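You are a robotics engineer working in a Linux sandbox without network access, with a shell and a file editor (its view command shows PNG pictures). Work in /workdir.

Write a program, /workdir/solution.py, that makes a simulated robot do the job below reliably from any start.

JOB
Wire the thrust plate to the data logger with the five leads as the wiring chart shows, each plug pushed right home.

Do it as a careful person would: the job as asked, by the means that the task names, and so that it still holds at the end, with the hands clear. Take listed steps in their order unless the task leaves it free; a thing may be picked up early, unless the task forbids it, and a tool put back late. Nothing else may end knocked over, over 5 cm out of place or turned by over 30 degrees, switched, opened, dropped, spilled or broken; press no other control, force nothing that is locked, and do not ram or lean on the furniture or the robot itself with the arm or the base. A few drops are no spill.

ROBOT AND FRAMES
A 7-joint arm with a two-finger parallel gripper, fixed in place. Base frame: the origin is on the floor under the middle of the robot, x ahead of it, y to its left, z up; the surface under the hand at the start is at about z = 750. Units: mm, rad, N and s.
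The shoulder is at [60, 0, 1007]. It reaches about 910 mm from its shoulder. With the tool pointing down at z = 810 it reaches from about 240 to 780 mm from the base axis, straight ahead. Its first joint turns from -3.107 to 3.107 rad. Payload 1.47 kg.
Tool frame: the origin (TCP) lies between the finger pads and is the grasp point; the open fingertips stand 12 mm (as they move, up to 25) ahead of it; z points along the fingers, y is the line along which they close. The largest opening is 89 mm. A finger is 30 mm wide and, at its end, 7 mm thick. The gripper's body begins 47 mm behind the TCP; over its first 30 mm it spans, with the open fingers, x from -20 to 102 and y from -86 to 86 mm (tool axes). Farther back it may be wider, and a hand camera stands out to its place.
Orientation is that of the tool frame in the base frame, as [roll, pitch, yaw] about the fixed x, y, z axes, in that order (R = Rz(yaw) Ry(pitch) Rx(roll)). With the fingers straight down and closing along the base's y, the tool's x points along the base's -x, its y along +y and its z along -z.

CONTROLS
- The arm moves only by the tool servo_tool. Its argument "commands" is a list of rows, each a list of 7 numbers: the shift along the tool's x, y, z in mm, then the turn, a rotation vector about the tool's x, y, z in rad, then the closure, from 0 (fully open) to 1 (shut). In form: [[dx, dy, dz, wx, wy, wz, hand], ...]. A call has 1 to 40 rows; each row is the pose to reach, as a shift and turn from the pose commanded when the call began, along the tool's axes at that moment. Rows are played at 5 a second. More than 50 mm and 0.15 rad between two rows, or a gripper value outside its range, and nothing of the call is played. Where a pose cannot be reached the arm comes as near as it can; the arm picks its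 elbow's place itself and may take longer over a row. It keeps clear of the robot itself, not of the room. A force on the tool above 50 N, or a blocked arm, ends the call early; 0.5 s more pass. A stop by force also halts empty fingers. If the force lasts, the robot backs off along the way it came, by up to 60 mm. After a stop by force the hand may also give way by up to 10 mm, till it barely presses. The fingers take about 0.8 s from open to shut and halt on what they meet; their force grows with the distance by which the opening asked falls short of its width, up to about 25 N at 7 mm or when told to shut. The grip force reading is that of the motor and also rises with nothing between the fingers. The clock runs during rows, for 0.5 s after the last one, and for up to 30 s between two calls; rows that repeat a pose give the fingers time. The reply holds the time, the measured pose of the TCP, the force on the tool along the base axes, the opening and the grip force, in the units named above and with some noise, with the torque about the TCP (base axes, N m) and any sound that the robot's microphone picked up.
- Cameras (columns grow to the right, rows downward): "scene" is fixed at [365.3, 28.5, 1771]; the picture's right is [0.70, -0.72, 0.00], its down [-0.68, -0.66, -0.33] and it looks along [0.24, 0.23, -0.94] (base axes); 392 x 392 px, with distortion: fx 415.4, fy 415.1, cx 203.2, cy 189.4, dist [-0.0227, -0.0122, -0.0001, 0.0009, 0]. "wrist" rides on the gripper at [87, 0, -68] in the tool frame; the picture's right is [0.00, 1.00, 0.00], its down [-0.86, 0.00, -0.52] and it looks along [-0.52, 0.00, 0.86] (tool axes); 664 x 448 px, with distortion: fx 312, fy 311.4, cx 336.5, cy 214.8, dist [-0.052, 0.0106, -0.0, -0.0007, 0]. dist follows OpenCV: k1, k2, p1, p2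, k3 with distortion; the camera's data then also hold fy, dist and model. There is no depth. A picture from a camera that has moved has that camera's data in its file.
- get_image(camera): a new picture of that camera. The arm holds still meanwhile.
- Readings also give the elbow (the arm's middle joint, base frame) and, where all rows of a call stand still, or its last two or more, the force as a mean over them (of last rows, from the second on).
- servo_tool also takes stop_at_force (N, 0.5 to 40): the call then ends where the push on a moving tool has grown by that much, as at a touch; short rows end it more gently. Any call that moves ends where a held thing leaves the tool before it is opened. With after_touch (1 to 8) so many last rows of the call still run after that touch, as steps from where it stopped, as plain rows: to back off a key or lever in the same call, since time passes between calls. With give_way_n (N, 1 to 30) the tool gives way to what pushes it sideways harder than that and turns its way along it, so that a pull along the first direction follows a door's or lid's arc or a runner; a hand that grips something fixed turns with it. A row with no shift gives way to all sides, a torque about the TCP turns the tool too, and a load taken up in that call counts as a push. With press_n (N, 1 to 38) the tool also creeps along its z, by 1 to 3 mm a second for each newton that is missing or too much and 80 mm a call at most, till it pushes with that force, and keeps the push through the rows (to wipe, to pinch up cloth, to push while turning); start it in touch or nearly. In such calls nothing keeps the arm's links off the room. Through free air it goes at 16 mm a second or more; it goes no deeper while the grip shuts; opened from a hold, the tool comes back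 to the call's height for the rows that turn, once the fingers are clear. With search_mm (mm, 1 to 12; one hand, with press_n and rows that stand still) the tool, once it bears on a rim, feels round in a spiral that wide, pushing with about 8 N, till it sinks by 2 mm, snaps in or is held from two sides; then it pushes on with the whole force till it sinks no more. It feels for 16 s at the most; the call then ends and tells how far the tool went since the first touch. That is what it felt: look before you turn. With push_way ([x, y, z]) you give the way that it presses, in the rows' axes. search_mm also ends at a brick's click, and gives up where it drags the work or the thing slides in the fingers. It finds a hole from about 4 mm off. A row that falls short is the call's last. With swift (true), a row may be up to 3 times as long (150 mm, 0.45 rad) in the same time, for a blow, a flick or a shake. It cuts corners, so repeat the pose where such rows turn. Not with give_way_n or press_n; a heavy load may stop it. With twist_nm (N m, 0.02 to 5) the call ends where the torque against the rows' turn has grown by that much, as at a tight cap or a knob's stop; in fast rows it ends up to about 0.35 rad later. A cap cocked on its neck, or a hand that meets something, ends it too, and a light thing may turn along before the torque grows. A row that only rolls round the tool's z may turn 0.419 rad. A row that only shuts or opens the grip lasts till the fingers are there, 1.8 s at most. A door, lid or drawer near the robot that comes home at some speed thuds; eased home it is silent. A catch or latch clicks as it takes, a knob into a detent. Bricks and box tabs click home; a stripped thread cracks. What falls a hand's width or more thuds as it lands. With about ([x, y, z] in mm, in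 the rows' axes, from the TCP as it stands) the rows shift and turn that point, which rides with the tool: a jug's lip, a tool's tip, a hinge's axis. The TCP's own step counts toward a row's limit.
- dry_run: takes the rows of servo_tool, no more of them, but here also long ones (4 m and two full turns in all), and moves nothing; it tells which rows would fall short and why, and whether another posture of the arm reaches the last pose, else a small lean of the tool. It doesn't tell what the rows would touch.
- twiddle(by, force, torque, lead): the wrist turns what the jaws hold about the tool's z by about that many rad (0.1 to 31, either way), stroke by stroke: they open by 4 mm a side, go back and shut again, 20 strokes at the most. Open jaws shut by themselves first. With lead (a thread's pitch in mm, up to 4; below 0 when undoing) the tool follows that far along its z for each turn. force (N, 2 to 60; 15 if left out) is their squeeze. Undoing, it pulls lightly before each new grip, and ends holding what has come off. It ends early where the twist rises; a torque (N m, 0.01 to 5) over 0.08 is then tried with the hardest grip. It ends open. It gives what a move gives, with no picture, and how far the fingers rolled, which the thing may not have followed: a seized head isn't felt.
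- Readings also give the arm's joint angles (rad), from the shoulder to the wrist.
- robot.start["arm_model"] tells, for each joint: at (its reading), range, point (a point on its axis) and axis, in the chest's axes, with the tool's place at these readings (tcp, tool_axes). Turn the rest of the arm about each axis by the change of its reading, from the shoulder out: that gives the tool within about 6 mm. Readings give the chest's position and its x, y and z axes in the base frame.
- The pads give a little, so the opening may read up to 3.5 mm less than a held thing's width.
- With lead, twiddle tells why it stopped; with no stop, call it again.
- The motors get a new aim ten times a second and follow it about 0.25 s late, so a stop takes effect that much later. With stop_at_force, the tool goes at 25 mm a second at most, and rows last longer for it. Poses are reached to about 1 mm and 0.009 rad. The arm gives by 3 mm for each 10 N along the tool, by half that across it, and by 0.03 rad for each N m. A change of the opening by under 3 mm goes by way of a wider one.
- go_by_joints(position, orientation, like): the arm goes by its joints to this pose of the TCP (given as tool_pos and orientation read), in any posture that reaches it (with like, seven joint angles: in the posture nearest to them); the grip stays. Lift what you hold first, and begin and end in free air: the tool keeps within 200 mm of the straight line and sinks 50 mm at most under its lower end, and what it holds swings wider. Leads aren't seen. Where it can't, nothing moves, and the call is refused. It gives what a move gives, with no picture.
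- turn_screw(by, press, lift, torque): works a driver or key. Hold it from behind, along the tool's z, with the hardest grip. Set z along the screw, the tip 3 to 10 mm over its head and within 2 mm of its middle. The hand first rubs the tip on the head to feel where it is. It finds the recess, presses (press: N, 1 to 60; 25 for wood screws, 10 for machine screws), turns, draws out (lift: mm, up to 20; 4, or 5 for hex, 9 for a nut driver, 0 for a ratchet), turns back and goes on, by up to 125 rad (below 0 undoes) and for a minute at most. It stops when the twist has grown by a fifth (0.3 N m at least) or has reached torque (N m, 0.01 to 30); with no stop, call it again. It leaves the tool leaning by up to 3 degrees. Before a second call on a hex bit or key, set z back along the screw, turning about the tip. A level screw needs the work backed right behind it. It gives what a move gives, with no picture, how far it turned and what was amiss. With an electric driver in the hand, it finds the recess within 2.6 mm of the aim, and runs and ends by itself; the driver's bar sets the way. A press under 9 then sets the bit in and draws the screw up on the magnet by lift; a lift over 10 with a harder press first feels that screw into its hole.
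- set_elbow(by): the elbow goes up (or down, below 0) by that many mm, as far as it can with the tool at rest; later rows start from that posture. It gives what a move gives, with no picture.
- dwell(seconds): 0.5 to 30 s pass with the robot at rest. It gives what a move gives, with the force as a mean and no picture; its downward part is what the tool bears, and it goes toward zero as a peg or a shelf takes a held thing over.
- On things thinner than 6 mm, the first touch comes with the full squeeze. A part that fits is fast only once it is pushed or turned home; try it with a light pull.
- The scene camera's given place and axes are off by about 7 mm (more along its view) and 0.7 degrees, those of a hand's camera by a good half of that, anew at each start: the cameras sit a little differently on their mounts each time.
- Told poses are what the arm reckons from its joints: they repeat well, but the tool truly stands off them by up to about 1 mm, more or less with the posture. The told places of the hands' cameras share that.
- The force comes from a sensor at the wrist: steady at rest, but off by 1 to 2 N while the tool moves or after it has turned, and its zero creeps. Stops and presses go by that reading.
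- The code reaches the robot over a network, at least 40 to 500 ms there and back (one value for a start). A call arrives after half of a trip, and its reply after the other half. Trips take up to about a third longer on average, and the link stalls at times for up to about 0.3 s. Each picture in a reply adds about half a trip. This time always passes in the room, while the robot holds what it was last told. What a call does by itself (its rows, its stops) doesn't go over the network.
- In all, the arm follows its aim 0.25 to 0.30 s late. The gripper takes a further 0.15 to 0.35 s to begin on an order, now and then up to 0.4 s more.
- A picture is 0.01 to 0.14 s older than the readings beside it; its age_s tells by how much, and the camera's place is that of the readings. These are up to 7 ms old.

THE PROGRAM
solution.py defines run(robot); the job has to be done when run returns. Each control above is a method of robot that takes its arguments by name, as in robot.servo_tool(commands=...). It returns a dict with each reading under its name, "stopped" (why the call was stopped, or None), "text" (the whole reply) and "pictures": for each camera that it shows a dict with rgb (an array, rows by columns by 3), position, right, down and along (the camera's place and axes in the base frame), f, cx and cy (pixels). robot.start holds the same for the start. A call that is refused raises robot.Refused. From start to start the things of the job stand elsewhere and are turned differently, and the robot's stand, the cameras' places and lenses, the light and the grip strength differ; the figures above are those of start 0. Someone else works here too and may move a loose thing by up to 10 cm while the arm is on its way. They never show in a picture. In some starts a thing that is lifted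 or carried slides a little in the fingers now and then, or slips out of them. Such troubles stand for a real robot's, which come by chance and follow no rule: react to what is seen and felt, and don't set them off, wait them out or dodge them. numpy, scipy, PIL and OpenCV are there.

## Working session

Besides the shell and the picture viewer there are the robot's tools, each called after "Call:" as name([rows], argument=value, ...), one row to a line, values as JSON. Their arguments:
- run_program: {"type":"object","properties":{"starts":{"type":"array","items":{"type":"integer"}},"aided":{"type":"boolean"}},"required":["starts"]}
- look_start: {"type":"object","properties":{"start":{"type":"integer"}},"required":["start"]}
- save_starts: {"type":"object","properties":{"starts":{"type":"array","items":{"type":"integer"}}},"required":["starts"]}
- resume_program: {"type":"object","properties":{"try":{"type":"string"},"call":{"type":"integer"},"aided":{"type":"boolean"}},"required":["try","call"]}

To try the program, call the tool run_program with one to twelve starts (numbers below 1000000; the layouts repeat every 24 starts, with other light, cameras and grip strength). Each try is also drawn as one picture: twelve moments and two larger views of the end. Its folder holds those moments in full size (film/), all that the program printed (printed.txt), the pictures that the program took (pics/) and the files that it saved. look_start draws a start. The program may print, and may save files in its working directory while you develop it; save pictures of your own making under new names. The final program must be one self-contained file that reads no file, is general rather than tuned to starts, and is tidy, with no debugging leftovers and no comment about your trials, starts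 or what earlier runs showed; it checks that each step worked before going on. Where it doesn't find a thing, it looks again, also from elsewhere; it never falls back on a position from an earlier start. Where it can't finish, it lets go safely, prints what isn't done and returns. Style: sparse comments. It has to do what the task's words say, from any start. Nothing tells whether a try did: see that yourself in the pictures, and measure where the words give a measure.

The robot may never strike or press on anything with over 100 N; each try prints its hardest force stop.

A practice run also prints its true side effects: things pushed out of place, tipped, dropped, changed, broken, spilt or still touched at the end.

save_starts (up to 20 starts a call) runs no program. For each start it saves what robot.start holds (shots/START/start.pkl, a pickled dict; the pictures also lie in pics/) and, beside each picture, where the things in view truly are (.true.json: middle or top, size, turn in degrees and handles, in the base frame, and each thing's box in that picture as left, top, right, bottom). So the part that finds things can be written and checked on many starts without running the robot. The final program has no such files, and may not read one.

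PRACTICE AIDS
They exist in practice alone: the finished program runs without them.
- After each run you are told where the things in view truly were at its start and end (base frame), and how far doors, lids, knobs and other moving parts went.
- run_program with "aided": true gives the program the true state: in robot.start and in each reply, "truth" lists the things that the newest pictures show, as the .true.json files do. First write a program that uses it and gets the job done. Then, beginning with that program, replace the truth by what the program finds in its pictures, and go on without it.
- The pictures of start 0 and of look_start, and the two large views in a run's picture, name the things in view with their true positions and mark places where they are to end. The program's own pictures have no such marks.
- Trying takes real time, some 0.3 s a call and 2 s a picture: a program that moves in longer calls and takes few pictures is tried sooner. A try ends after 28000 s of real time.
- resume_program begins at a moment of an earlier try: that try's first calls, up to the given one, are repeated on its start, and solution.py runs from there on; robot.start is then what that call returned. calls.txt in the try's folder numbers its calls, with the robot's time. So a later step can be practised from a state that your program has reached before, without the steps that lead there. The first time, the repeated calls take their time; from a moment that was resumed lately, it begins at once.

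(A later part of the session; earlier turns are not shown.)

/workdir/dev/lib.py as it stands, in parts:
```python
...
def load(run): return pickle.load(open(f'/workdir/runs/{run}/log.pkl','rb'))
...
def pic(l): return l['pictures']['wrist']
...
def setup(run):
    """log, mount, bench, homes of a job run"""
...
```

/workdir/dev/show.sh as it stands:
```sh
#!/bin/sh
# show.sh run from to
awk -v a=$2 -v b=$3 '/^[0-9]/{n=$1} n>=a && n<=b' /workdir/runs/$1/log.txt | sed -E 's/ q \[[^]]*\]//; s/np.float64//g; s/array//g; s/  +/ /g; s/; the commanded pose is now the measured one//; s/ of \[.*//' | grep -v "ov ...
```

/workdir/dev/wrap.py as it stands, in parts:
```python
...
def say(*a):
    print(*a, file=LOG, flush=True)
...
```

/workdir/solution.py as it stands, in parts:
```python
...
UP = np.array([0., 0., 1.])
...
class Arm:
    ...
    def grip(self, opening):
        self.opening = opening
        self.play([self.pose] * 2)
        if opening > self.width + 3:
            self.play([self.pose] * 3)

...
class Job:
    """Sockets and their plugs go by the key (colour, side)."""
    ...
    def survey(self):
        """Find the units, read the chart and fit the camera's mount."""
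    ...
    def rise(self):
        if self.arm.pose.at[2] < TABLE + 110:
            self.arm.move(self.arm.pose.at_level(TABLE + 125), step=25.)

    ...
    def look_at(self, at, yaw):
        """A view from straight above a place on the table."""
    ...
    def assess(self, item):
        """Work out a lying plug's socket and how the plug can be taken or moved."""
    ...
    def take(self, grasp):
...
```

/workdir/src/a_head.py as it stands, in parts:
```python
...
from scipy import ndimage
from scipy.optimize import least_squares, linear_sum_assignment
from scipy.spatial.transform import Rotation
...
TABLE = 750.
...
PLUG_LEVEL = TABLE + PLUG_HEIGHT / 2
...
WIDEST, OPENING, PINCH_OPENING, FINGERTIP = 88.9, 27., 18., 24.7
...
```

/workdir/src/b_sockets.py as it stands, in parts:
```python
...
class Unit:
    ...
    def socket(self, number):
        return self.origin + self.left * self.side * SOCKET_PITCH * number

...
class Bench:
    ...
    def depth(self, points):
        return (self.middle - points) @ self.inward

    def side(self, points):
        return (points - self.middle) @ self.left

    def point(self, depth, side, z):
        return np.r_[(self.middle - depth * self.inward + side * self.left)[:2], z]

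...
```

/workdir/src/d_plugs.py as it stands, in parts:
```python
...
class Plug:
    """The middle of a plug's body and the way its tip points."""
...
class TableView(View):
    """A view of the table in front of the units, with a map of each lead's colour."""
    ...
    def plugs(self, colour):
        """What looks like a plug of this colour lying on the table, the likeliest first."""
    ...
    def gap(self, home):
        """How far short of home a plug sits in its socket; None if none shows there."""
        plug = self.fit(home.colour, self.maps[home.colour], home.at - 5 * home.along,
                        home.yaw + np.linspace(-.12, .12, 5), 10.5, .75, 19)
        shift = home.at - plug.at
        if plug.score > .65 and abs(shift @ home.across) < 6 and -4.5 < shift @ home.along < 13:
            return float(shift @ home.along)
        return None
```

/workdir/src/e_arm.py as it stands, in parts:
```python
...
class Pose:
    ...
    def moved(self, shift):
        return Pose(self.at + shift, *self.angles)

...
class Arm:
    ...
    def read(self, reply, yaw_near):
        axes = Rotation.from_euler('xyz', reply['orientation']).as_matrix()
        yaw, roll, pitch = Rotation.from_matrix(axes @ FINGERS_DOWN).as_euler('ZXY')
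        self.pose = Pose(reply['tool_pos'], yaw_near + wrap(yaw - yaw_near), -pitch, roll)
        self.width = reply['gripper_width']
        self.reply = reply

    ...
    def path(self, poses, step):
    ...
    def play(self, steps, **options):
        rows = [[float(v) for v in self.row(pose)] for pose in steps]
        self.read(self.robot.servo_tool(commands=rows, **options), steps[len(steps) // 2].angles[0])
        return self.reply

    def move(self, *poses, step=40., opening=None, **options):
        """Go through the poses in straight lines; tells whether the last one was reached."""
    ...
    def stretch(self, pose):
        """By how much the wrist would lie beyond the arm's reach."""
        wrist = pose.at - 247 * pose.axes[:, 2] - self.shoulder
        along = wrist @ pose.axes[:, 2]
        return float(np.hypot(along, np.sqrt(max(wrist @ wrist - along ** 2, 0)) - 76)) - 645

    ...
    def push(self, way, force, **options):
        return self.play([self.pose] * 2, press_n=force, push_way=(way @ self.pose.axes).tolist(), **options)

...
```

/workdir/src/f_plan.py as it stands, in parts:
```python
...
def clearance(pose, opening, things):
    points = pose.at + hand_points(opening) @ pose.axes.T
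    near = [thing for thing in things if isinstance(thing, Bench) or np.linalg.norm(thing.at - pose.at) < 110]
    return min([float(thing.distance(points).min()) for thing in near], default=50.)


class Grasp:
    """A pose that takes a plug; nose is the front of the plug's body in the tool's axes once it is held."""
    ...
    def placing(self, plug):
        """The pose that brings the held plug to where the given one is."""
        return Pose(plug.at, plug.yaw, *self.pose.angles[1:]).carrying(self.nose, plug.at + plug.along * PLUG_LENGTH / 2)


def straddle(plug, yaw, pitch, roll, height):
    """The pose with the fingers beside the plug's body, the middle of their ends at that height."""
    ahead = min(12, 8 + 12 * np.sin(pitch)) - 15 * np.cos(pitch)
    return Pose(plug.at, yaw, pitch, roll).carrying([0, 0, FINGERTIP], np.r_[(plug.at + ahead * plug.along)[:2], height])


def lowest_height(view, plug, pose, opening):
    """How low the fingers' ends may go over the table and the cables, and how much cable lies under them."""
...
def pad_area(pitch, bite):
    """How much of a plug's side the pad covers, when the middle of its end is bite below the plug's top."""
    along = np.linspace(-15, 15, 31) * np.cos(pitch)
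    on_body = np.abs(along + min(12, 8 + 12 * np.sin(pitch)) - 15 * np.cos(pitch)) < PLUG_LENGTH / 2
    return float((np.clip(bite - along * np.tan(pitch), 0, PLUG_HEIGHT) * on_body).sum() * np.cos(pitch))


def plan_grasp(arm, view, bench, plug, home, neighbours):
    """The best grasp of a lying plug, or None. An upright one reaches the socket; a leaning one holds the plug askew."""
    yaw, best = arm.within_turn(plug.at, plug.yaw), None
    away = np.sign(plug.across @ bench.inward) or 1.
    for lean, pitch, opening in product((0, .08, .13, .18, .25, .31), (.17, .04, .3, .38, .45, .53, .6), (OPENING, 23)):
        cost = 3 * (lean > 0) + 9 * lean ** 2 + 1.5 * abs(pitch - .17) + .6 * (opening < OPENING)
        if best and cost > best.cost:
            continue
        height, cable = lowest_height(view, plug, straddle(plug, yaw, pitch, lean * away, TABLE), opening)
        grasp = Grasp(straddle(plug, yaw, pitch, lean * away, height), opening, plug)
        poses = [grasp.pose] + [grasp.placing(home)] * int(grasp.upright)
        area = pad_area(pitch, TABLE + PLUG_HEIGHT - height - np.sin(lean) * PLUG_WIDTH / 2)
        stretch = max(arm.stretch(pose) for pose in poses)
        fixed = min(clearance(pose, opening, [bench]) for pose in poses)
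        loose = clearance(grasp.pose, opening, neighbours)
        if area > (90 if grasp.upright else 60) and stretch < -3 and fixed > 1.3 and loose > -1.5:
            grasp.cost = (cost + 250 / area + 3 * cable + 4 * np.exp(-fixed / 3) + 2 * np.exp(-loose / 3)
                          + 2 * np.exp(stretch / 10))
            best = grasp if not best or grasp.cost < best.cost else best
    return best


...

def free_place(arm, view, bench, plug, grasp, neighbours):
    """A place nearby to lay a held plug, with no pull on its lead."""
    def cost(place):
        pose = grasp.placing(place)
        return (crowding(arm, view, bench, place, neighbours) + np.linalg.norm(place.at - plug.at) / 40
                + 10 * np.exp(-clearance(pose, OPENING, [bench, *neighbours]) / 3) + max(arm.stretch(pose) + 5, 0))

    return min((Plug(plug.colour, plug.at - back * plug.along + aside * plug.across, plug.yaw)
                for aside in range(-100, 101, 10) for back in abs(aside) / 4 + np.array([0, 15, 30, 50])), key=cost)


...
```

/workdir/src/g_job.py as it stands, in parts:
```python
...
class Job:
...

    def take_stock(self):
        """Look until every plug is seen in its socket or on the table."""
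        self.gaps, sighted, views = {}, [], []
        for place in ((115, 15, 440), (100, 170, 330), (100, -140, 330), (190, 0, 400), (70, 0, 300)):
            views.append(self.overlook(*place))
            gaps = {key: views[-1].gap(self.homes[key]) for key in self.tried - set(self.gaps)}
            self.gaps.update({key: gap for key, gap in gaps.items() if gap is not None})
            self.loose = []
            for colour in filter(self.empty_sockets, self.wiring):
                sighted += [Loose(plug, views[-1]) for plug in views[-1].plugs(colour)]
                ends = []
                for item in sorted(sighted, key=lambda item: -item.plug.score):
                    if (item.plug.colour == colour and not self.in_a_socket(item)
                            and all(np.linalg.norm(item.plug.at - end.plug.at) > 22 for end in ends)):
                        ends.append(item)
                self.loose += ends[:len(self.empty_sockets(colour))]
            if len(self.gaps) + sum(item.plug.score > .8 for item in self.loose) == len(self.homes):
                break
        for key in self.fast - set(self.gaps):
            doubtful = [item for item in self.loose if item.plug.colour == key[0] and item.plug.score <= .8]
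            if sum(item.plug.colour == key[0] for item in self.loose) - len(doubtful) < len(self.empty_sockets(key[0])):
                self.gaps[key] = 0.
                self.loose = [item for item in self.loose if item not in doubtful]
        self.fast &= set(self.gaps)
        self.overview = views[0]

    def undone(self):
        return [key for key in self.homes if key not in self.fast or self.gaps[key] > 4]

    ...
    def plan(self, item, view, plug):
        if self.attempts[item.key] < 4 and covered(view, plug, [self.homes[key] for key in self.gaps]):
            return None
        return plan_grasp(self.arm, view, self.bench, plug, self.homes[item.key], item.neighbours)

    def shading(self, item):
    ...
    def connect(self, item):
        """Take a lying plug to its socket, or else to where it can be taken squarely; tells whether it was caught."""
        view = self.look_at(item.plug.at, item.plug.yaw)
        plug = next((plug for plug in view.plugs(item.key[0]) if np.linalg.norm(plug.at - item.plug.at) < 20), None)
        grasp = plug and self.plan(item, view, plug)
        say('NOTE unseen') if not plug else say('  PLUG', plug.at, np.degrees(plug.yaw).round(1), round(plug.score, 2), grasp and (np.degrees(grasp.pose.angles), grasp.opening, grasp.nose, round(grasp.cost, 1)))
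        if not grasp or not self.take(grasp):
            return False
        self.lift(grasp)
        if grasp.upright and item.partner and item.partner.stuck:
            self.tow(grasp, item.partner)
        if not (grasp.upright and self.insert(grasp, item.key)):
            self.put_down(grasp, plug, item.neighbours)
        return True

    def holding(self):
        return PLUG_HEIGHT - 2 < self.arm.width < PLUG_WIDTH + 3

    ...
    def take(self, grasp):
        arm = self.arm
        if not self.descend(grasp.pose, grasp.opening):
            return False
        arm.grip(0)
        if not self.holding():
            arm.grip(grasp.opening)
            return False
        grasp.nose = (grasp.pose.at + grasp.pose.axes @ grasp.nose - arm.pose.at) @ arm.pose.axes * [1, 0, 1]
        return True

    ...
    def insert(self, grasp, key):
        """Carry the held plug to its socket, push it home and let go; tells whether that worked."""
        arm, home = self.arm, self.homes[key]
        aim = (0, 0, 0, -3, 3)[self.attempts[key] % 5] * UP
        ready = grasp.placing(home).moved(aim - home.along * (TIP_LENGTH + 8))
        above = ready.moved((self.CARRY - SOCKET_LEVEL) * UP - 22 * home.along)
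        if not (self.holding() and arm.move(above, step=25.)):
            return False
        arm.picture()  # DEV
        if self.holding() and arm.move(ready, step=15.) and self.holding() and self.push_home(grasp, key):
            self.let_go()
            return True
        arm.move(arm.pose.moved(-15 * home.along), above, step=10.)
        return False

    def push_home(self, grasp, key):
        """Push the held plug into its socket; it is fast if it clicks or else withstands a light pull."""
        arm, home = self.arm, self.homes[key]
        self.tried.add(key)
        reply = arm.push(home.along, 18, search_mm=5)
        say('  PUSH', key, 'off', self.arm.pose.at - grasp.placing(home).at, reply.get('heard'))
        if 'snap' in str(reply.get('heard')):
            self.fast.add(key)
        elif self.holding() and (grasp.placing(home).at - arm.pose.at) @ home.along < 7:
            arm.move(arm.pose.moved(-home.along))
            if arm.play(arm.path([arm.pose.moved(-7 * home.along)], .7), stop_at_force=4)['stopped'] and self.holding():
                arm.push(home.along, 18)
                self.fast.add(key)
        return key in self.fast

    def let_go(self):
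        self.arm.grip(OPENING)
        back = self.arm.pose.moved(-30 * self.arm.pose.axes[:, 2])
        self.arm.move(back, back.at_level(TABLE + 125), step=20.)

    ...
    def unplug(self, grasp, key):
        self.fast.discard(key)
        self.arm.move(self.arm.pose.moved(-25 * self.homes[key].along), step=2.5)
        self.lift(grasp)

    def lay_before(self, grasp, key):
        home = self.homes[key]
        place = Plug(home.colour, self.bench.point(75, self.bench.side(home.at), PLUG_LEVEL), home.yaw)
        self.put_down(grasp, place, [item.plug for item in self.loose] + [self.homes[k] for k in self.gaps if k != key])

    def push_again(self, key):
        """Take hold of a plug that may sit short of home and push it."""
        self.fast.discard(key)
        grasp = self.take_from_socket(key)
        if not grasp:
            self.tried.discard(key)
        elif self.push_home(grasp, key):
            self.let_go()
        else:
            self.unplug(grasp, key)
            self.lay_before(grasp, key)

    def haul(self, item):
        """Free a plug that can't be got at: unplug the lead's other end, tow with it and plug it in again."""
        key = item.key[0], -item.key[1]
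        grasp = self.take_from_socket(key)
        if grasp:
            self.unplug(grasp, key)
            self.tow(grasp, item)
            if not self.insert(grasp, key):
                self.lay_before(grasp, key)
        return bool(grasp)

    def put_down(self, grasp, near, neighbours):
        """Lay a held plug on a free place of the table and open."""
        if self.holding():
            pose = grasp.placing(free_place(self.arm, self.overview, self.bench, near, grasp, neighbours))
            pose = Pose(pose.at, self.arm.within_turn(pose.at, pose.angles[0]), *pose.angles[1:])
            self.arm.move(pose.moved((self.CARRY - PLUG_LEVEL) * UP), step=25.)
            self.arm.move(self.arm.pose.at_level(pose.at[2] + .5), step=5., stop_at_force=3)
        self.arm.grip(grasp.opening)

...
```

```bash
cd /workdir/dev && cat > t16.py <<'E'
from lib import *
from itertools import product
class FakeArm(Arm):
    def __init__(s): s.shoulder=np.array([60,0,1007.])
arm=FakeArm()
log,m,B,H=setup('014_start210')
v=TableView(pic(log[27]),m,B); p=[p for p in v.plugs('red') if p.at[1]>550][0]
print(p.at,np.degrees(p.yaw),B.depth(p.at),B.side(p.at), H['red',1].at)
for op in (27,23):
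  for pitch in (.04,.17,.3,.38,.45,.53,.6):
    h,cable=lowest_height(v,p,straddle(p,p.yaw,pitch,0,TABLE),op); pose=straddle(p,p.yaw,pitch,0,h)
    g=Grasp(pose,op,p); hp=g.placing(H['red',1])
    print(op,pitch,'h %.1f cable %.2f area %d stretch %.1f %.1f fixed %.1f %.1f'%(h-750,cable,pad_area(pitch,765-h),arm.stretch(pose),arm.stretch(hp),clearance(pose,op,[B]),clearance(hp,op,[B])))
E
python3 t16.py; cd ..; python3 dev/sum.py 014 | tail -n 14 | cut -c1-400
```

```text
[489.8 599.2 757.5] 113.90979238352001 90.15739987028915 259.00217354122344 [565.3 604.2 783.8]
27 0.04 h 2.3 cable 0.00 area 287 stretch 8.0 56.9 fixed 21.4 5.2
27 0.17 h 4.4 cable 0.00 area 248 stretch -7.6 36.5 fixed 17.9 4.5
27 0.3 h 6.4 cable 0.00 area 217 stretch -21.4 17.8 fixed 14.3 3.0
27 0.38 h 7.6 cable 0.00 area 188 stretch -29.0 7.0 fixed 11.5 2.5
27 0.45 h 8.7 cable 0.00 area 165 stretch -35.2 -1.8 fixed 8.9 2.5
27 0.53 h 9.8 cable 0.00 area 145 stretch -41.4 -11.1 fixed 5.6 2.5
27 0.6 h 10.7 cable 0.00 area 123 stretch -46.0 -18.3 fixed 3.2 2.5
23 0.04 h 2.3 cable 0.00 area 287 stretch 8.0 56.9 fixed 22.1 5.2
23 0.17 h 4.4 cable 0.00 area 248 stretch -7.6 36.5 fixed 18.6 4.5
23 0.3 h 6.4 cable 0.00 area 217 stretch -21.4 17.8 fixed 15.0 3.0
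23 0.38 h 7.6 cable 0.00 area 188 stretch -29.0 7.0 fixed 12.2 2.5
23 0.45 h 8.7 cable 0.00 area 165 stretch -35.2 -1.8 fixed 9.6 2.5
23 0.53 h 9.8 cable 0.00 area 145 stretch -41.4 -11.1 fixed 6.3 2.5
23 0.6 h 10.7 cable 0.00 area 123 stretch -46.0 -18.3 fixed 3.6 2.5
014_start192 474s w+@13 PUTDOWN | w+@27 | w-@43 PUTDOWN | w-@56 | r-@71 | r+@86 PUTDOWN | r+@99 | g-@115 | g+@130 | b+@146 | b-@162 | y-@177 | y+@192
014_start194 482s w-@13 PUTDOWN | w-@26 | w+@41 PINCH | [45 descend>move STOP the force on the tool change] | w+@48 PINCH | [52 descend>move STOP the force on the tool change] cable w3.3 | w+@58 push[-4.   1.6  2.2]snap | b+@73 | r+@89 PUTDOWN | r+@103 | r-@119 | g+@134 | g-@149 | b-@164 | y-@179 | y+@194
014_start195 436s w+@13 | r+@29 PUTDOWN | r+@43 | r-@59 PUTDOWN | w-@72 PUTDOWN | w-@86 | r-@101 | b-@116 | b+@131 | y+@146 | y-@162 | g+@177 | g-@193
014_start198 421s w-@13 PUTDOWN | w-@26 | w+@41 PUTDOWN | w+@54 | r-@70 | r+@85 | g+@101 | g-@117 | b+@132 | b-@147 | y-@162 | y+@177
014_start200 402s w-@13 PUTDOWN | w-@26 | r+@41 PUTDOWN | w+@54 | r+@69 | r-@85 | b+@100 | g-@115 | b-@130 | g+@145 | y-@160 | y+@175
014_start206 517s w+@13 w15.3 | r-@29 PUTDOWN | r-@42 | r+@57 PUTDOWN | w-@70 | [74 descend>move STOP the force on the tool change] | w-@77 | [81 descend>move STOP the force on the tool change] | r+@84 | g+@100 thud PUTDOWN | g+@111 | b+@127 | w-@143 PINCH | [147 descend>move STOP the force on the tool change] cable w6.8 | w-@154 w15.0 | g-@169 | b-@184 | y-@199 | y+@215
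014_start207 538s b+@13 PUTDOWN | w-@27 PUTDOWN | w-@41 | r-@56 PUTDOWN | r-@69 | w+@84 PINCH | [88 descend>move STOP the force on the tool change] cable w3.7 | w+@94 push[-3.9  0.2  2.5]NO | r+@120 | b+@135 | b-@151 | g+@166 | g-@182 PUTDOWN | g-@195 | y-@210 push[3.9 0.5 1.8]snap | y+@225
014_start208 501s w-@13 PUTDOWN | w-@26 | r+@41 PUTDOWN | w+@54 PINCH | [58 descend>move STOP the force on the tool change] cable w2.8 | w+@64 push[-1.   0.3  3.2]NO | b+@90 | g+@106 | r+@121 | r-@137 | g-@152 | b-@168 | y-@183 | y+@198
014_start210 764s w-@13 PUTDOWN | w-@26 | w+@41 PUTDOWN | w+@54 | r-@69 | r+@84 PUTDOWN | r+@97 PUTDOWN | r+@110 PUTDOWN | g+@124 | g-@139 | r+@154 PUTDOWN | b+@172 push[ 3.7 -1.8  2.3]snap | b-@188 | y-@207 | r+@226 PUTDOWN | y+@243 push[ 4.1 -1.7  1.1]snap | r+@263 PUTDOWN | r+@281 PUTDOWN | r+@299 PUTDOWN | r+@317 PUTDOWN | r+@337 PUTDOWN
014_start215 568s r+@13 PUTDOWN | w+@27 PUTDOWN | w+@41 | r-@57 PUTDOWN | w-@70 PUTDOWN | w-@91 push[-2.8 -2.5  2.2]NO | r-@117 | r+@133 | g+@149 | g-@165 | [169 descend>move STOP the force on the tool change] | b+@180 | b-@195 | y-@210 | y+@225
```

```bash
cd /workdir && dev/show.sh 014_start207 94 120 330; echo; dev/show.sh 014_start208 64 90 330
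```

```text
94 take_stock>overlook PIC 24
 STOCK {('red', -1): -0.1, ('white', -1): 2.7} [('red', 0.91), ('yellow', 0.91), ('yellow', 0.86), ('green', 0.96), ('green', 0.89), ('blue', 0.91), ('blue', 0.87), ('white', 0.95)]
 CHOOSE ('white', 1) connect [422. 331.6 757.5] 25.0
96 connect>look_at PIC 25
 PLUG [421.9 329.5 757.5] 26.1 0.87 (([26.1, 2.3, -0. ]), 27.0, ([21.2, -0. , 20.4]), (1.7))
97 descend>move t 208.3 [415.1 325.4 869.6] [25.8 2.4 0.4] F [-0.2 -0.1 0.1] w 26.5 
98 descend>move t 213.0 [414.9 326.6 777.2] [26.4 2.4 -0.1] F [ 0.2 -0.1 0. ] w 26.5 
99 take>grip t 214.4 [414.9 326.7 777.3] [26.4 2. -0.4] F [ 0.3 0.1 -0.1] w 17.2 
100 lift>move t 215.8 [414.7 326.5 828.1] [26.4 2. -0.4] F [ 0.1 -0.2 0. ] w 17.2 
101 connect>lift PIC 26
102 insert>move t 217.8 [466.9 244.9 827.2] [0.1 2.2 0.4] F [0.2 0.1 0.1] w 17.2 
103 connect>insert PIC 27
104 insert>move t 219.3 [487.1 244.4 804.6] [-0.2 2.6 0.1] F [-0.1 0.1 0.1] w 17.2 
105 push_home>push t 237.3 [505. 245.5 806.5] [0.3 0.1 0.8] F [-7.2 3. -0.4] w 16.8 {'the tool went since the first touch': [2.8, -0.4, 0.8]}
 PUSH ('white', 1) off [-3.9 0.2 2.5] None
106 push_home>move t 238.3 [504.9 245.4 806.4] [0.4 0.2 0.9] F [-4.3 4.2 -2. ] w 16.8 
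107 insert>push_home t 239.9 [504.8 245.4 806.3] [0.3 0.4 1. ] F [-0.5 0.7 -0.1] w 16.8 stopped in row 5: the force on the tool changed by as much as was asked; the commanded pose now lies on the row's line, as far along as the tool got {'stopped in row 5': "the force on the tool changed by as much as was asked; the commanded po
108 push_home>push t 240.9 [505.4 245.7 806.5] [ 0.5 -0.5 0.6] F [-19. -3.9 8.3] w 16.8 
109 let_go>grip t 242.9 [505.4 245.7 806.5] [ 0.4 -0.5 0.6] F [ 0.3 -0.2 0.1] w 26.9 
110 let_go>move t 244.5 [513.7 244.2 874.9] [0.4 0.4 0.9] F [0.1 0.2 0.3] w 26.9 
112 take_stock>overlook PIC 28
 STOCK {('white', 1): 5.3, ('red', -1): 0.0, ('white', -1): 2.6} [('red', 0.91), ('yellow', 0.89), ('yellow', 0.86), ('green', 0.98), ('green', 0.97), ('blue', 0.9), ('blue', 0.88)]
113 descend>move t 252.9 [500.7 245.1 869.1] [-0.1 9.6 -0.2] F [0.1 0.3 0.3] w 26.9 
114 descend>move t 256.3 [501.6 244.8 804.6] [-0.1 9.7 0.2] F [0.1 0.1 0.2] w 26.9 
115 take>grip t 257.9 [501. 245.9 804.9] [0.1 9.8 0.3] F [-0.4 2.5 0.1] w 16.8 
116 push_home>push t 272.8 [506.8 245.2 805.5] [0.4 7.2 2.3] F [-0.6 1.5 -0.1] w 16.8 stopped in row 2: it sank and bears again, or is held from two sides {'the tool went since the first touch': [5.6, -0.8, 0.4], 'heard': 'snap', 'stopped in row 2': 'it sank and bears again, or is held from two sides; the commanded pose is now t
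 PUSH ('white', 1) off [ 1.5 -0.1 0.6] snap
117 let_go>grip t 274.2 [506.8 245.2 805.5] [0.4 7.2 2.3] F [ 0.3 0. -0.1] w 27.1 
118 let_go>move t 275.8 [503.9 243.9 874.6] [0.4 7.3 2.3] F [ 0. 0.1 -0.2] w 26.9 
120 take_stock>overlook PIC 29
 STOCK {('white', 1): 2.9, ('red', -1): 0.3, ('white', -1): 1.1} [('red', 0.91), ('yellow', 0.9), ('yellow', 0.85), ('green', 0.98), ('green', 0.96), ('blue', 0.91), ('blue', 0.89)]
 CHOOSE ('red', 1) connect [445.2 500. 757.5] 92.0

64 take_stock>overlook PIC 17
 STOCK {('white', -1): 1.3} [('red', 0.94), ('red', 0.93), ('yellow', 0.87), ('yellow', 0.86), ('green', 0.96), ('green', 0.95), ('blue', 0.92), ('blue', 0.89), ('white', 0.96)]
 CHOOSE ('white', 1) connect [495.1 408.7 757.5] 35.0
66 connect>look_at PIC 18
 PLUG [495.3 408.1 757.5] 33.9 0.96 (([33.9, 2.3, -0. ]), 27.0, ([21.1, 0. , 23. ]), (2.3))
67 descend>move t 160.1 [489. 403.3 870.4] [33.7 2.5 0.1] F [ 0.1 -0.1 0.3] w 26.7 
68 descend>move t 165.0 [489.1 404.6 780.6] [34.1 2. 0.2] F [-1.3 0.2 3.5] w 26.7 
69 take>grip t 166.8 [488.8 405.1 780.9] [34.1 2.1 0.4] F [-0.5 1.2 2.5] w 17.1 
70 lift>move t 168.5 [489.5 403.9 830. ] [34.1 2. 0.3] F [-0.2 0.1 -0.1] w 17.1 
71 connect>lift PIC 19
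72 insert>move t 171.2 [514.6 347. 832. ] [-0.1 2.3 -0.1] F [-0.2 0. -0.2] w 17.1 
73 connect>insert PIC 20
74 insert>move t 173.3 [537.2 347.3 807.7] [-0.1 2.3 -0.1] F [-0.1 -0.1 0.1] w 17.1 
75 push_home>push t 178.4 [557.2 347.4 810.7] [ 0.3 -3.6 -2.3] F [-0.9 0.3 0. ] w 17.1 stopped in row 2: it sank and bears again, or is held from two sides {'the tool went since the first touch': [5.5, 0.7, 2.7], 'stopped in row 2': 'it sank and bears again, or is held from two sides; the commanded pose is now the measured one'}
 PUSH ('white', 1) off [-1. 0.3 3.2] None
76 push_home>move t 179.6 [557.1 347.4 810.6] [ 0.4 -3.4 -2.2] F [ 2.3 0.8 -1.2] w 17.1 
77 insert>push_home t 181.4 [557.1 347.3 810.7] [ 0.3 -3.5 -2.1] F [ 0.3 -0.3 0.5] w 17.1 stopped in row 5: the force on the tool changed by as much as was asked; the commanded pose now lies on the row's line, as far along as the tool got {'stopped in row 5': "the force on the tool changed by as much as was asked; the commanded 
78 push_home>push t 182.6 [557.9 348. 810.8] [ 0.3 -4.8 -2.8] F [-18.7 -6.5 9.2] w 17.1 
79 let_go>grip t 185.1 [557.9 348. 810.8] [ 0.3 -4.7 -2.8] F [0. 0.1 0.2] w 26.7 
80 let_go>move t 186.9 [567.8 348.3 875. ] [ 0.3 -3.7 -2.1] F [-0.3 -0.3 0.1] w 26.7 
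82 take_stock>overlook PIC 21
 STOCK {('white', 1): 4.7, ('white', -1): 1.0} [('red', 0.95), ('red', 0.92), ('yellow', 0.87), ('yellow', 0.86), ('green', 0.96), ('green', 0.95), ('blue', 0.92), ('blue', 0.88)]
83 descend>move t 194.6 [550.9 347.5 869.3] [-0. 9.8 0.1] F [ 0.1 -0.3 0.1] w 26.7 
84 descend>move t 198.2 [550.8 346.7 805.3] [0.4 9.7 0.1] F [-0.1 -0.1 0. ] w 26.7 
85 take>grip t 199.9 [550.8 346.6 805.5] [0.4 9.7 0.1] F [-0.1 -0.5 0. ] w 17.1 
86 push_home>push t 207.3 [556.3 346.9 806.4] [ 0.7 8. -0.5] F [-0.3 -1. 0.1] w 17.1 stopped in row 2: it sank and bears again, or is held from two sides {'the tool went since the first touch': [5.2, -0.2, 0.7], 'heard': 'snap', 'stopped in row 2': 'it sank and bears again, or is held from two sides; the commanded pose is now th
 PUSH ('white', 1) off [ 1.8 -0.2 0.9] snap
87 let_go>grip t 209.1 [556.3 346.9 806.4] [ 0.8 8. -0.5] F [ 0. -0.2 -0.1] w 27.3 
88 let_go>move t 211.0 [552.6 346.9 875.1] [ 0.7 8. -0.5] F [ 0. -0.1 0.3] w 27.3 
90 take_stock>overlook PIC 22
 STOCK {('white', 1): 0.6, ('white', -1): 1.5} [('red', 0.94), ('red', 0.93), ('yellow', 0.87), ('yellow', 0.86), ('green', 0.97), ('green', 0.95), ('blue', 0.9), ('blue', 0.88)]
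 CHOOSE ('blue', 1) connect [521.9 594.5 757.5] 78.0
```

```bash
cd /workdir/dev && cat > t17.py <<'E'
from lib import *
import glob
for d in sorted(glob.glob('/workdir/runs/01[1-4]_*')):
    run=os.path.basename(d)
    try: log=load(run)
    except Exception as e: continue
    P={}
    for l in log:
        for t in l.get('truth') or []:
            if 'plug' not in t['name']:
                P.setdefault(t['name'],[]).append(t.get('centre') or t.get('top'))
    out={k:round(float(np.ptp(np.array(v),axis=0).max()),1) for k,v in P.items()}
    print(run,{k:v for k,v in out.items() if v>1 and 'lead' not in k}, len(out))
print(list(P))
E
python3 t17.py
```

```text
011_start10 {} 8
011_start16 {} 8
011_start23 {} 8
011_start9 {} 8
012_start147 {} 8
012_start148 {} 8
012_start152 {} 7
012_start153 {} 7
012_start155 {} 7
012_start159 {} 9
012_start160 {} 7
012_start167 {} 6
013_start171 {} 7
013_start172 {} 7
013_start176 {} 7
013_start177 {} 8
013_start179 {} 8
013_start182 {} 8
013_start183 {'mug': 180.0} 9
013_start184 {} 8
013_start186 {} 8
013_start191 {} 7
014_start192 {} 8
014_start194 {} 7
014_start195 {} 8
014_start198 {} 8
014_start200 {} 8
014_start206 {} 7
014_start207 {} 8
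014_start208 {} 8
014_start210 {} 8
014_start215 {} 8
['white lead', 'red lead', 'green lead', 'blue lead', 'yellow lead', 'scrap tray', 'wiring chart', 'mug']
```

```bash
cd /workdir && for d in runs/014_* runs/013_*; do grep STOCK $d/log.txt | tail -n 1 | python3 -c "
import sys,re,numpy as np
s=sys.stdin.read()
g=re.findall(r\"\('(\w+)', (-?1)\): (-?[\d.]+)\",s)
order={'1':['white','green','blue','yellow','red'],'-1':['white','yellow','red','green','blue']}
D={(c,k):float(v) for c,k,v in g}
print('$d'[5:],[D.get((c,'-1')) for c in order['-1'][::-1]],[D.get((c,'1')) for c in order['1']])
"; done; grep -h PUSH runs/01[1-4]_*/log.txt | awk '{print $NF}' | sort | uniq -c; grep "PUSH.*None" runs/01[1-4]_*/log.txt
```

```text
014_start192 [-0.8, -0.3, 0.2, -0.2, 1.4] [0.4, -0.4, -0.6, -0.1, 0.4]
014_start194 [-1.0, -0.8, -0.3, -0.5, 1.1] [0.8, -0.7, -0.8, -0.3, -0.3]
014_start195 [-0.1, 0.4, 0.7, 0.5, 1.6] [0.3, 0.2, -0.3, 0.3, 0.5]
014_start198 [-1.2, -0.7, -0.3, -0.8, 0.5] [0.4, -0.7, -1.0, -0.4, -0.2]
014_start200 [-1.4, -1.2, -0.7, -0.8, 0.0] [0.2, -0.9, -0.9, -0.7, -0.2]
014_start206 [-1.0, -0.6, -0.5, -0.5, -0.2] [-0.2, -0.6, -0.8, -0.3, -0.0]
014_start207 [-0.9, -0.6, -0.1, 0.0, 0.8] [1.8, -0.5, -0.5, -0.1, 0.1]
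014_start208 [-0.2, 0.1, 0.6, 0.3, 0.7] [0.4, 0.1, -0.1, 0.2, 0.5]
014_start210 [-4.2, -3.8, -4.0, -4.3, -2.7] [-3.5, -4.4, -4.4, -3.9, None]
014_start215 [1.2, 1.6, 1.9, 1.6, 3.0] [2.1, 1.4, 1.0, 1.4, 1.3]
013_start171 [-0.4, -0.2, 0.1, -0.0, 1.2] [0.7, 0.2, -0.4, 0.3, 0.3]
013_start172 [-0.6, -0.4, 0.1, -0.3, 0.3] [-0.4, -0.7, -0.6, -0.2, -0.1]
013_start176 [-1.4, -1.2, -0.9, -1.1, -0.2] [0.2, -1.0, -1.3, -1.1, -0.5]
013_start177 [-0.5, 0.0, 0.4, 0.6, 1.4] [0.5, 0.2, 0.0, 0.7, 0.9]
013_start179 [-0.5, 0.2, 0.2, -0.0, 0.9] [0.5, 0.1, -0.1, 0.1, 0.4]
013_start182 [-0.4, -0.1, 0.5, 0.4, -0.0] [-0.0, -0.0, -0.0, None, 0.4]
013_start183 [-0.1, 0.1, 0.3, 0.1, 1.6] [1.6, 0.3, 0.0, 0.5, 0.7]
013_start184 [-1.9, -1.4, -0.9, -1.1, -0.4] [-0.8, -1.3, -1.5, -1.1, -0.8]
013_start186 [-0.9, -0.3, -0.1, -0.2, 1.1] [0.5, -0.7, -0.9, None, -0.3]
013_start191 [-0.9, -0.5, None, -0.2, None] [0.1, 0.3, -0.6, 0.1, None]
     71 None
    234 snap
runs/011_start10/log.txt:  PUSH ('yellow', 1) off [-3.9 -1.2 -0.5] None
runs/011_start10/log.txt:  PUSH ('yellow', 1) off [-3.2  0.4  0.7] None
runs/011_start10/log.txt:  PUSH ('yellow', 1) off [-2.1  0.   1.4] None
runs/011_start10/log.txt:  PUSH ('yellow', 1) off [-3.7 -1.  -1.4] None
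runs/011_start10/log.txt:  PUSH ('yellow', 1) off [-3.7  0.5 -0.2] None
runs/011_start10/log.txt:  PUSH ('yellow', 1) off [-1.  -0.2  2.3] None
runs/011_start10/log.txt:  PUSH ('yellow', 1) off [-1.4  0.2  1.1] None
runs/011_start10/log.txt:  PUSH ('yellow', 1) off [-3.1  0.1  0.5] None
runs/011_start16/log.txt:  PUSH ('yellow', 1) off [-2.8  0.4  0.4] None
runs/011_start16/log.txt:  PUSH ('yellow', 1) off [-4.2 -0.3  0.7] None
runs/011_start16/log.txt:  PUSH ('yellow', 1) off [-4.1  1.   0.7] None
runs/011_start16/log.txt:  PUSH ('yellow', 1) off [-2.  -0.2  0.9] None
runs/011_start16/log.txt:  PUSH ('yellow', 1) off [-4.6  1.8 -0.3] None
runs/011_start16/log.txt:  PUSH ('yellow', 1) off [-4.2 -0.2 -1.3] None
runs/011_start16/log.txt:  PUSH ('yellow', 1) off [-4.6 -0.4 -0. ] None
runs/011_start16/log.txt:  PUSH ('yellow', 1) off [-3.9  0.4  0.4] None
runs/011_start23/log.txt:  PUSH ('yellow', 1) off [-4.5  0.7 -0.3] None
runs/011_start23/log.txt:  PUSH ('yellow', 1) off [-4.6  0.8  1.5] None
runs/011_start23/log.txt:  PUSH ('yellow', 1) off [-5.5  3.4 -0.1] None
runs/011_start23/log.txt:  PUSH ('yellow', 1) off [-5.8 -0.2 -0. ] None
runs/011_start23/log.txt:  PUSH ('yellow', 1) off [-5.5 -0.6  0.3] None
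runs/011_start23/log.txt:  PUSH ('yellow', 1) off [-4.7  0.   0.2] None
runs/011_start23/log.txt:  PUSH ('yellow', 1) off [-5.2  1.1  0.3] None
runs/011_start23/log.txt:  PUSH ('yellow', 1) off [-4.8 -0.5 -0.4] None
runs/011_start23/log.txt:  PUSH ('red', -1) off [ 5.8 -9.2  1.2] None
runs/011_start23/log.txt:  PUSH ('yellow', -1) off [-4.   0.5  0.4] None
runs/011_start23/log.txt:  PUSH ('yellow', -1) off [-2.2  0.3  1.5] None
runs/011_start23/log.txt:  PUSH ('yellow', -1) off [-3.8  0.1 -0.1] None
runs/011_start23/log.txt:  PUSH ('yellow', -1) off [-3.6  0.3 -0.9] None
runs/011_start23/log.txt:  PUSH ('yellow', -1) off [-2.4 -0.5  2. ] None
runs/011_start23/log.txt:  PUSH ('yellow', -1) off [-3.6 -0.1 -0. ] None
runs/011_start23/log.txt:  PUSH ('yellow', -1) off [-3.6  0.4  0.4] None
runs/011_start23/log.txt:  PUSH ('yellow', -1) off [-3.6  0.4 -0.2] None
runs/011_start23/log.txt:  PUSH ('red', 1) off [-8.5 -1.7  3.1] None
runs/011_start23/log.txt:  PUSH ('red', -1) off [-0.  -0.1  4.7] None
runs/011_start23/log.txt:  PUSH ('blue', -1) off [-2.8  0.9  1.1] None
runs/011_start23/log.txt:  PUSH ('blue', -1) off [-3.7  0.3 -1. ] None
runs/011_start23/log.txt:  PUSH ('blue', -1) off [-2.   0.3  2.3] None
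runs/011_start23/log.txt:  PUSH ('blue', -1) off [-3.9 -0.1 -0.1] None
runs/011_start23/log.txt:  PUSH ('blue', -1) off [-3.5 -0.3  0.2] None
runs/011_start23/log.txt:  PUSH ('blue', -1) off [-3.3 -1.1 -0.2] None
runs/011_start23/log.txt:  PUSH ('blue', -1) off [-4.5 -0.3 -0.1] None
runs/011_start23/log.txt:  PUSH ('blue', -1) off [-2.1  0.5  2.5] None
runs/011_start9/log.txt:  PUSH ('red', 1) off [-6.7 -0.7  3.6] None
runs/011_start9/log.txt:  PUSH ('yellow', -1) off [-3.8  0.4 -0.4] None
runs/011_start9/log.txt:  PUSH ('yellow', -1) off [-2.2  0.1  3. ] None
runs/011_start9/log.txt:  PUSH ('yellow', -1) off [-3.6  0.4 -1. ] None
runs/011_start9/log.txt:  PUSH ('yellow', -1) off [-2.9 -0.2  1.9] None
runs/011_start9/log.txt:  PUSH ('yellow', -1) off [-2.8 -0.3  1.9] None
runs/011_start9/log.txt:  PUSH ('yellow', -1) off [-2.1 -0.7  1.3] None
runs/011_start9/log.txt:  PUSH ('yellow', -1) off [-2.1 -0.1  1.6] None
runs/011_start9/log.txt:  PUSH ('yellow', -1) off [-2.3 -0.2  1.4] None
runs/011_start9/log.txt:  PUSH ('yellow', 1) off [-2.9  0.2  2.5] None
runs/011_start9/log.txt:  PUSH ('yellow', 1) off [-3.9 -0.   1.1] None
runs/011_start9/log.txt:  PUSH ('yellow', 1) off [-2.8 -0.6  2. ] None
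runs/011_start9/log.txt:  PUSH ('yellow', 1) off [-2.6 -0.4  1.1] None
runs/011_start9/log.txt:  PUSH ('yellow', 1) off [-3.3 -0.1  0.7] None
runs/011_start9/log.txt:  PUSH ('yellow', 1) off [-3.4  0.1  0.9] None
runs/011_start9/log.txt:  PUSH ('yellow', 1) off [-2.5 -0.6  2.1] None
runs/011_start9/log.txt:  PUSH ('yellow', 1) off [-3.4 -0.   0.7] None
runs/011_start9/log.txt:  PUSH ('blue', -1) off [-2.4 -0.6  1.4] None
runs/011_start9/log.txt:  PUSH ('blue', -1) off [-3.9  0.9  0.2] None
runs/011_start9/log.txt:  PUSH ('blue', -1) off [-3.4  0.4  0.6] None
runs/011_start9/log.txt:  PUSH ('blue', -1) off [-2.8 -0.4 -0.5] None
runs/011_start9/log.txt:  PUSH ('blue', -1) off [-1.5  0.1  2.2] None
runs/011_start9/log.txt:  PUSH ('blue', -1) off [-2.   0.6  1.5] None
runs/011_start9/log.txt:  PUSH ('blue', -1) off [-3.8  0.1 -1.2] None
runs/011_start9/log.txt:  PUSH ('blue', -1) off [-2.5 -0.2  1.6] None
runs/014_start207/log.txt:  PUSH ('white', 1) off [-3.9  0.2  2.5] None
runs/014_start208/log.txt:  PUSH ('white', 1) off [-1.   0.3  3.2] None
runs/014_start215/log.txt:  PUSH ('white', -1) off [-2.8 -2.5  2.2] None
```

```bash
cd /workdir && cp -r src dev/src_014 && python3 - <<'E'
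import re
def sub(f,a,b):
    s=open(f).read(); assert s.count(a)==1,(f,a,s.count(a)); open(f,'w').write(s.replace(a,b))
f='src/f_plan.py'
sub(f,"def plan_grasp(arm, view, bench, plug, home, neighbours):","def plan_grasp(arm, view, bench, plug, home, neighbours, lean_cost=np.inf):")
sub(f,"""        cost = 3 * (lean > 0) + 9 * lean ** 2 + 1.5 * abs(pitch - .17) + .6 * (opening < OPENING)
        if best and cost > best.cost:
            continue
""","""        cost = (lean and lean_cost + 9 * lean ** 2) + 1.5 * abs(pitch - .17) + .6 * (opening < OPENING)
        if cost >= (best.cost if best else np.inf):
            continue
""")
sub(f,"""        fixed = min(clearance(pose, opening, [bench]) for pose in poses)
        loose = clearance(grasp.pose, opening, neighbours)
        if area > (90 if grasp.upright else 60) and stretch < -3 and fixed > 1.3 and loose > -1.5:
            grasp.cost = (cost + 250 / area + 3 * cable + 4 * np.exp(-fixed / 3) + 2 * np.exp(-loose / 3)
""","""        fixed = [clearance(pose, opening, [bench]) for pose in poses]
        loose = clearance(grasp.pose, opening, neighbours)
        if area > (90 if grasp.upright else 60) and stretch < -3 and min(fixed) > 1.3 and loose > -1.5:
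            grasp.cost = (cost + 250 / area + 3 * cable + 4 * np.exp(-fixed[0] / 3) + 2 * np.exp(-loose / 3)
""")
sub(f,"""def free_place(arm, view, bench, plug, grasp, neighbours):
    \"\"\"A place nearby to lay a held plug, with no pull on its lead.\"\"\"
""","""def free_place(arm, view, bench, plug, grasp, home, neighbours):
    \"\"\"A place nearby to lay a held plug, with no pull on its lead, from where it can be taken squarely.\"\"\"
""")
sub(f,"""    return min((Plug(plug.colour, plug.at - back * plug.along + aside * plug.across, plug.yaw)
                for aside in range(-100, 101, 10) for back in abs(aside) / 4 + np.array([0, 15, 30, 50])), key=cost)
""","""    places = sorted((Plug(plug.colour, plug.at - back * plug.along + aside * plug.across, plug.yaw)
                     for aside in range(-100, 101, 10) for back in abs(aside) / 4 + np.array([0, 15, 30, 50])), key=cost)
    return next((place for place in places[:20] if plan_grasp(arm, view, bench, place, home, neighbours)), places[0])
""")
f='src/d_plugs.py'
sub(f,"""home.at - 5 * home.along,
                        home.yaw + np.linspace(-.12, .12, 5), 10.5, .75, 19)""","""home.at - 4 * home.along,
                        home.yaw + np.linspace(-.12, .12, 5), 11.25, .75, 19)""")
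sub(f,"-4.5 < shift @ home.along < 13","-6.5 < shift @ home.along < 13")
f='src/g_job.py'
sub(f,"""            gaps = {key: views[-1].gap(self.homes[key]) for key in self.tried - set(self.gaps)}
            self.gaps.update({key: gap for key, gap in gaps.items() if gap is not None})
""","""            self.gaps = {**self.measure_gaps(views[-1]), **self.gaps}
""")
sub(f,"""    def take_stock(self):
""","""    def measure_gaps(self, view):
        \"\"\"How far each plug seen in its socket stands out beyond those that clicked home.\"\"\"
        gaps = {key: view.gap(self.homes[key]) for key in self.tried}
        gaps = {key: gap for key, gap in gaps.items() if gap is not None}
        level = np.median([gap for key, gap in gaps.items() if key in self.fast] or [0])
        return {key: gap - level for key, gap in gaps.items()}

    def take_stock(self):
""")
sub(f,"self.gaps[key] > 4]","self.gaps[key] > 3.2]")
sub(f,"""        return plan_grasp(self.arm, view, self.bench, plug, self.homes[item.key], item.neighbours)
""","""        return plan_grasp(self.arm, view, self.bench, plug, self.homes[item.key], item.neighbours,
                          3 + self.attempts[item.key])
""")
sub(f,"self.put_down(grasp, plug, item.neighbours)","self.put_down(grasp, item.key, plug, item.neighbours)")
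sub(f,"""    def push_home(self, grasp, key):
        \"\"\"Push the held plug into its socket; it is fast if it clicks or else withstands a light pull.\"\"\"
        arm, home = self.arm, self.homes[key]
        self.tried.add(key)
        reply = arm.push(home.along, 18, search_mm=5)
        say('  PUSH', key, 'off', self.arm.pose.at - grasp.placing(home).at, reply.get('heard'))
        if 'snap' in str(reply.get('heard')):
            self.fast.add(key)
        elif self.holding() and (grasp.placing(home).at - arm.pose.at) @ home.along < 7:
            arm.move(arm.pose.moved(-home.along))
            if arm.play(arm.path([arm.pose.moved(-7 * home.along)], .7), stop_at_force=4)['stopped'] and self.holding():
                arm.push(home.along, 18)
                self.fast.add(key)
        return key in self.fast
""","""    def push_home(self, key, **options):
        \"\"\"Push the held plug into its socket; only its click tells that it is home.\"\"\"
        self.tried.add(key)
        if 'snap' in str(self.arm.push(self.homes[key].along, 18, **options).get('heard')):
            self.fast.add(key)
        say('  PUSH', key, 'off', self.arm.pose.at - self.dev_grasp.placing(self.homes[key]).at, self.arm.reply.get('heard'))
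        return key in self.fast

    def wedged(self, grasp, key):
        \"\"\"Whether a plug that didn't click sits tight enough in its socket to be let go and taken afresh.\"\"\"
        arm, home = self.arm, self.homes[key]
        if not self.holding() or (grasp.placing(home).at - arm.pose.at) @ home.along > 7:
            return False
        arm.move(arm.pose.moved(-home.along))
        if not (arm.play(arm.path([arm.pose.moved(-7 * home.along)], .7), stop_at_force=4)['stopped'] and self.holding()):
            return False
        self.push_home(key)
        return True
""")
sub(f,"""        if self.holding() and arm.move(ready, step=15.) and self.holding() and self.push_home(grasp, key):
""","""        if (self.holding() and arm.move(ready, step=15.) and self.holding()
                and (self.push_home(key, search_mm=5) or self.wedged(grasp, key))):
""")
sub(f,"""        grasp.nose = (grasp.pose.at""","""        self.dev_grasp = grasp  # DEV
        grasp.nose = (grasp.pose.at""")
sub(f,"""    def lay_before(self, grasp, key):
        home = self.homes[key]
        place = Plug(home.colour, self.bench.point(75, self.bench.side(home.at), PLUG_LEVEL), home.yaw)
        self.put_down(grasp, place, [item.plug for item in self.loose] + [self.homes[k] for k in self.gaps if k != key])
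""","""    def plug_back(self, grasp, key):
        \"\"\"Insert a plug that was pulled out, or else lay it before its socket.\"\"\"
        home = self.homes[key]
        if not self.insert(grasp, key):
            place = Plug(home.colour, self.bench.point(75, self.bench.side(home.at), PLUG_LEVEL), home.yaw)
            others = [item.plug for item in self.loose] + [self.homes[other] for other in self.gaps if other != key]
            self.put_down(grasp, key, place, others)
""")
sub(f,"""        elif self.push_home(grasp, key):
            self.let_go()
        else:
            self.unplug(grasp, key)
            self.lay_before(grasp, key)
""","""        elif self.push_home(key, search_mm=5):
            self.let_go()
        else:
            self.unplug(grasp, key)
            self.plug_back(grasp, key)
""")
sub(f,"""            if not self.insert(grasp, key):
                self.lay_before(grasp, key)
        return bool(grasp)
""","""            self.plug_back(grasp, key)
        return bool(grasp)
""")
sub(f,"def put_down(self, grasp, near, neighbours):","def put_down(self, grasp, key, near, neighbours):")
sub(f,"free_place(self.arm, self.overview, self.bench, near, grasp, neighbours))","free_place(self.arm, self.overview, self.bench, near, grasp, self.homes[key], neighbours))")
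E
sed -i 's/from scipy.optimize import least_squares, linear_sum_assignment/from scipy.optimize import least_squares/' src/a_head.py; grep -n linear_sum src/*.py dev/*.py | head; cat dev/sum.py; dev/show.sh 014_start206 100 116 300; ls runs/014_start206; sed -n 1,5p runs/014_start206/calls.txt
```

```text
import sys,re,glob,pickle,numpy as np
from scipy.spatial.transform import Rotation
np.set_printoptions(precision=1,suppress=True,linewidth=200)
# compact story of each run: one token per attempt
for d in sorted(sum([glob.glob(f'/workdir/runs/{a}*') for a in sys.argv[1:]],[])):
    out=[];t=0
    for line in open(d+'/log.txt'):
        m=re.search(r' t ([\d.]+) ',line)
        if m: t=float(m[1])
        n=line.split()[0] if line[0].isdigit() else None
        if n: call=n
        if 'CHOOSE' in line:
            m=re.search(r"\('(\w+)', (-?1)\)",line); out.append('%s%s@%s'%(m[1][0],'+' if m[2]=='1' else '-',call))
        elif 'PLUG' in line and line.rstrip().endswith('None'): out[-1]+=' nograsp'
        elif 'PUSH' in line:
            o=np.array(re.search(r'off \[(.*?)\]',line)[1].split(),float)
            out[-1]+=('' if 'snap' in line and np.abs(o).max()<3.6 else ' push%s%s'%(o,'snap' if 'snap' in line else 'NO'))
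        elif 'PINCH' in line: out[-1]+=' PINCH'+('0' if 'None' in line else '')
        elif 'NOTE' in line: out[-1]+=' '+line.split('NOTE')[1].strip()
        elif n:
            w=line.split()[1]
            for key,tag in (('tow>',' TOW'),('put_down>',' PUTDOWN'),('take_from_socket>',' AGAIN'),('unplug>',' UNPLUG'),('roll_over>',' ROLL')):
                if w.startswith(key) and out and not out[-1].endswith(tag): out[-1]+=tag
            if 'out of reach' in line: out[-1:]=[''.join(out[-1:])+' REACH'+n]
            if 'stopped in row' in line and 'push' not in w and not ('put_down' in w and 'force on the tool changed' in line): out.append('[%s %s STOP %s]'%(n,w,re.search(r'stopped in row \d+: (.{0,28})',line)[1]))
            if w.endswith('take>grip') :
                ww=float(re.search(r' w ([\d.]+)',line)[1])
                if not 16<ww<19 and ww<22: out[-1]+=' w%.1f'%ww
            if 'heard' in line and "'snap'" not in line: out[-1]+=' '+re.search(r"'heard': '(.*?)'",line)[1]
            if 'REFUSED' in line: out.append('[REFUSED %s]'%n)
        if 'Traceback' in line: out.append('CRASH')
    print(d.split('/')[-1],'%ds'%t,' | '.join(out))
100 take_stock>overlook PIC 27
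 STOCK {('white', 1): -0.6, ('red', -1): -0.4, ('red', 1): -0.2} [('yellow', 0.89), ('yellow', 0.86), ('green', 0.95), ('green', 0.89), ('blue', 0.94), ('blue', 0.89), ('white', 0.9)]
 CHOOSE ('green', 1) connect [481.3 442.1 757.5] 86.0
102 connect>look_at PIC 28
 PLUG [480.3 442.3 757.5] 87.7 0.89 (([87.7, 2.3, -0. ]), 27.0, ([21.1, -0. , 23. ]), (2.2))
103 descend>move t 240.8 [479.9 434.6 869.7] [87.6 2.3 -0.1] F [-0.3 -0.3 -0.1] w 26.9 
104 descend>move t 245.6 [480.3 435. 779.8] [87.6 2.4 -0.1] F [-0.1 0.6 0.4] w 27.2 
105 take>grip t 251.5 [480.1 435.9 783.2] [87.7 2.6 -0.1] F [-2.1 -0.5 5.5] w 18.7 
106 lift>move t 253.0 [480. 434.7 830.3] [87.6 2.4 -0.1] F [-0.3 0. -0.2] w 3.1 {'heard': 'thud'}
107 connect>lift PIC 29
108 put_down>grip t 254.9 [480. 434.8 830.2] [87.6 2.4 -0.1] F [-0.3 0.1 -0.2] w 27.2 
109 rise>move t 256.2 [480.4 435.2 875.3] [87.6 2.4 -0.2] F [0.2 0.2 0. ] w 27.2 
111 take_stock>overlook PIC 30
 STOCK {('white', 1): -0.2, ('red', -1): -0.4, ('red', 1): 0.2} [('yellow', 0.89), ('yellow', 0.86), ('green', 0.96), ('green', 0.95), ('blue', 0.94), ('blue', 0.89), ('white', 0.91)]
 CHOOSE ('green', 1) connect [485.7 450.2 757.5] 83.0
113 connect>look_at PIC 31
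 PLUG [485. 449. 757.5] 82.9 0.99 (([82.9, 2.3, -0. ]), 27.0, ([21.1, 0. , 22.9]), (2.1))
114 descend>move t 269.4 [484. 441.6 869.4] [82.9 2.3 -0.3] F [-0.1 0. -0.2] w 27.2 
115 descend>move t 273.9 [484.5 441.6 780.1] [82.8 2.1 0.1] F [0.1 0.3 0.5] w 27.2 
116 take>grip t 275.6 [484.5 441.5 780. ] [82.8 2.1 0.1] F [0.3 0. 0.2] w 17.3 
calls.txt
film
film.png
log.pkl
log.txt
pics
printed.txt
solution.py
1 2.3 s go_by_joints
2 2.4 s get_image
3 7.5 s servo_tool
4 7.6 s get_image
5 10.8 s servo_tool
```

```bash
cd /workdir && cat > dev/x_roll.py <<'E'

def _run(robot):
    job = Job(robot); job.survey(); job.take_stock(); arm = job.arm
    for item in job.loose: job.assess(item)
    items = sorted([i for i in job.loose if i.grasp and i.grasp.upright and i.plug.colour != 'white'], key=lambda i: i.grasp.cost)[:3]
    for item, slope in zip(items, (1., 1.4, .7)):
        plug = item.plug; out = []
        for way in (1, -1, -1, 1, 0):
            view = job.look_at(plug.at, plug.yaw)
            plug = next((p for p in view.plugs(plug.colour) if np.linalg.norm(p.at - plug.at) < 45), None)
            if not plug: out.append('unseen'); break
            grasp = plan_grasp(arm, view, job.bench, plug, job.homes[item.key], item.neighbours)
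            if not grasp: out.append('nograsp'); break
            job.take(grasp); w = arm.width; out.append((w, round(plug.score, 2), way))
            arm.grip(OPENING)
            if way:
                side = way * plug.across
                touch = arm.pose.moved(side * (OPENING - w) / 2)
                arm.move(touch, touch.moved(20 * (side + slope * UP)), step=3.)
            job.rise()
        print(item.key, slope, out)
E
cat src/*.py dev/wrap.py dev/x_roll.py > solution.py
```

```text
(no output)
```

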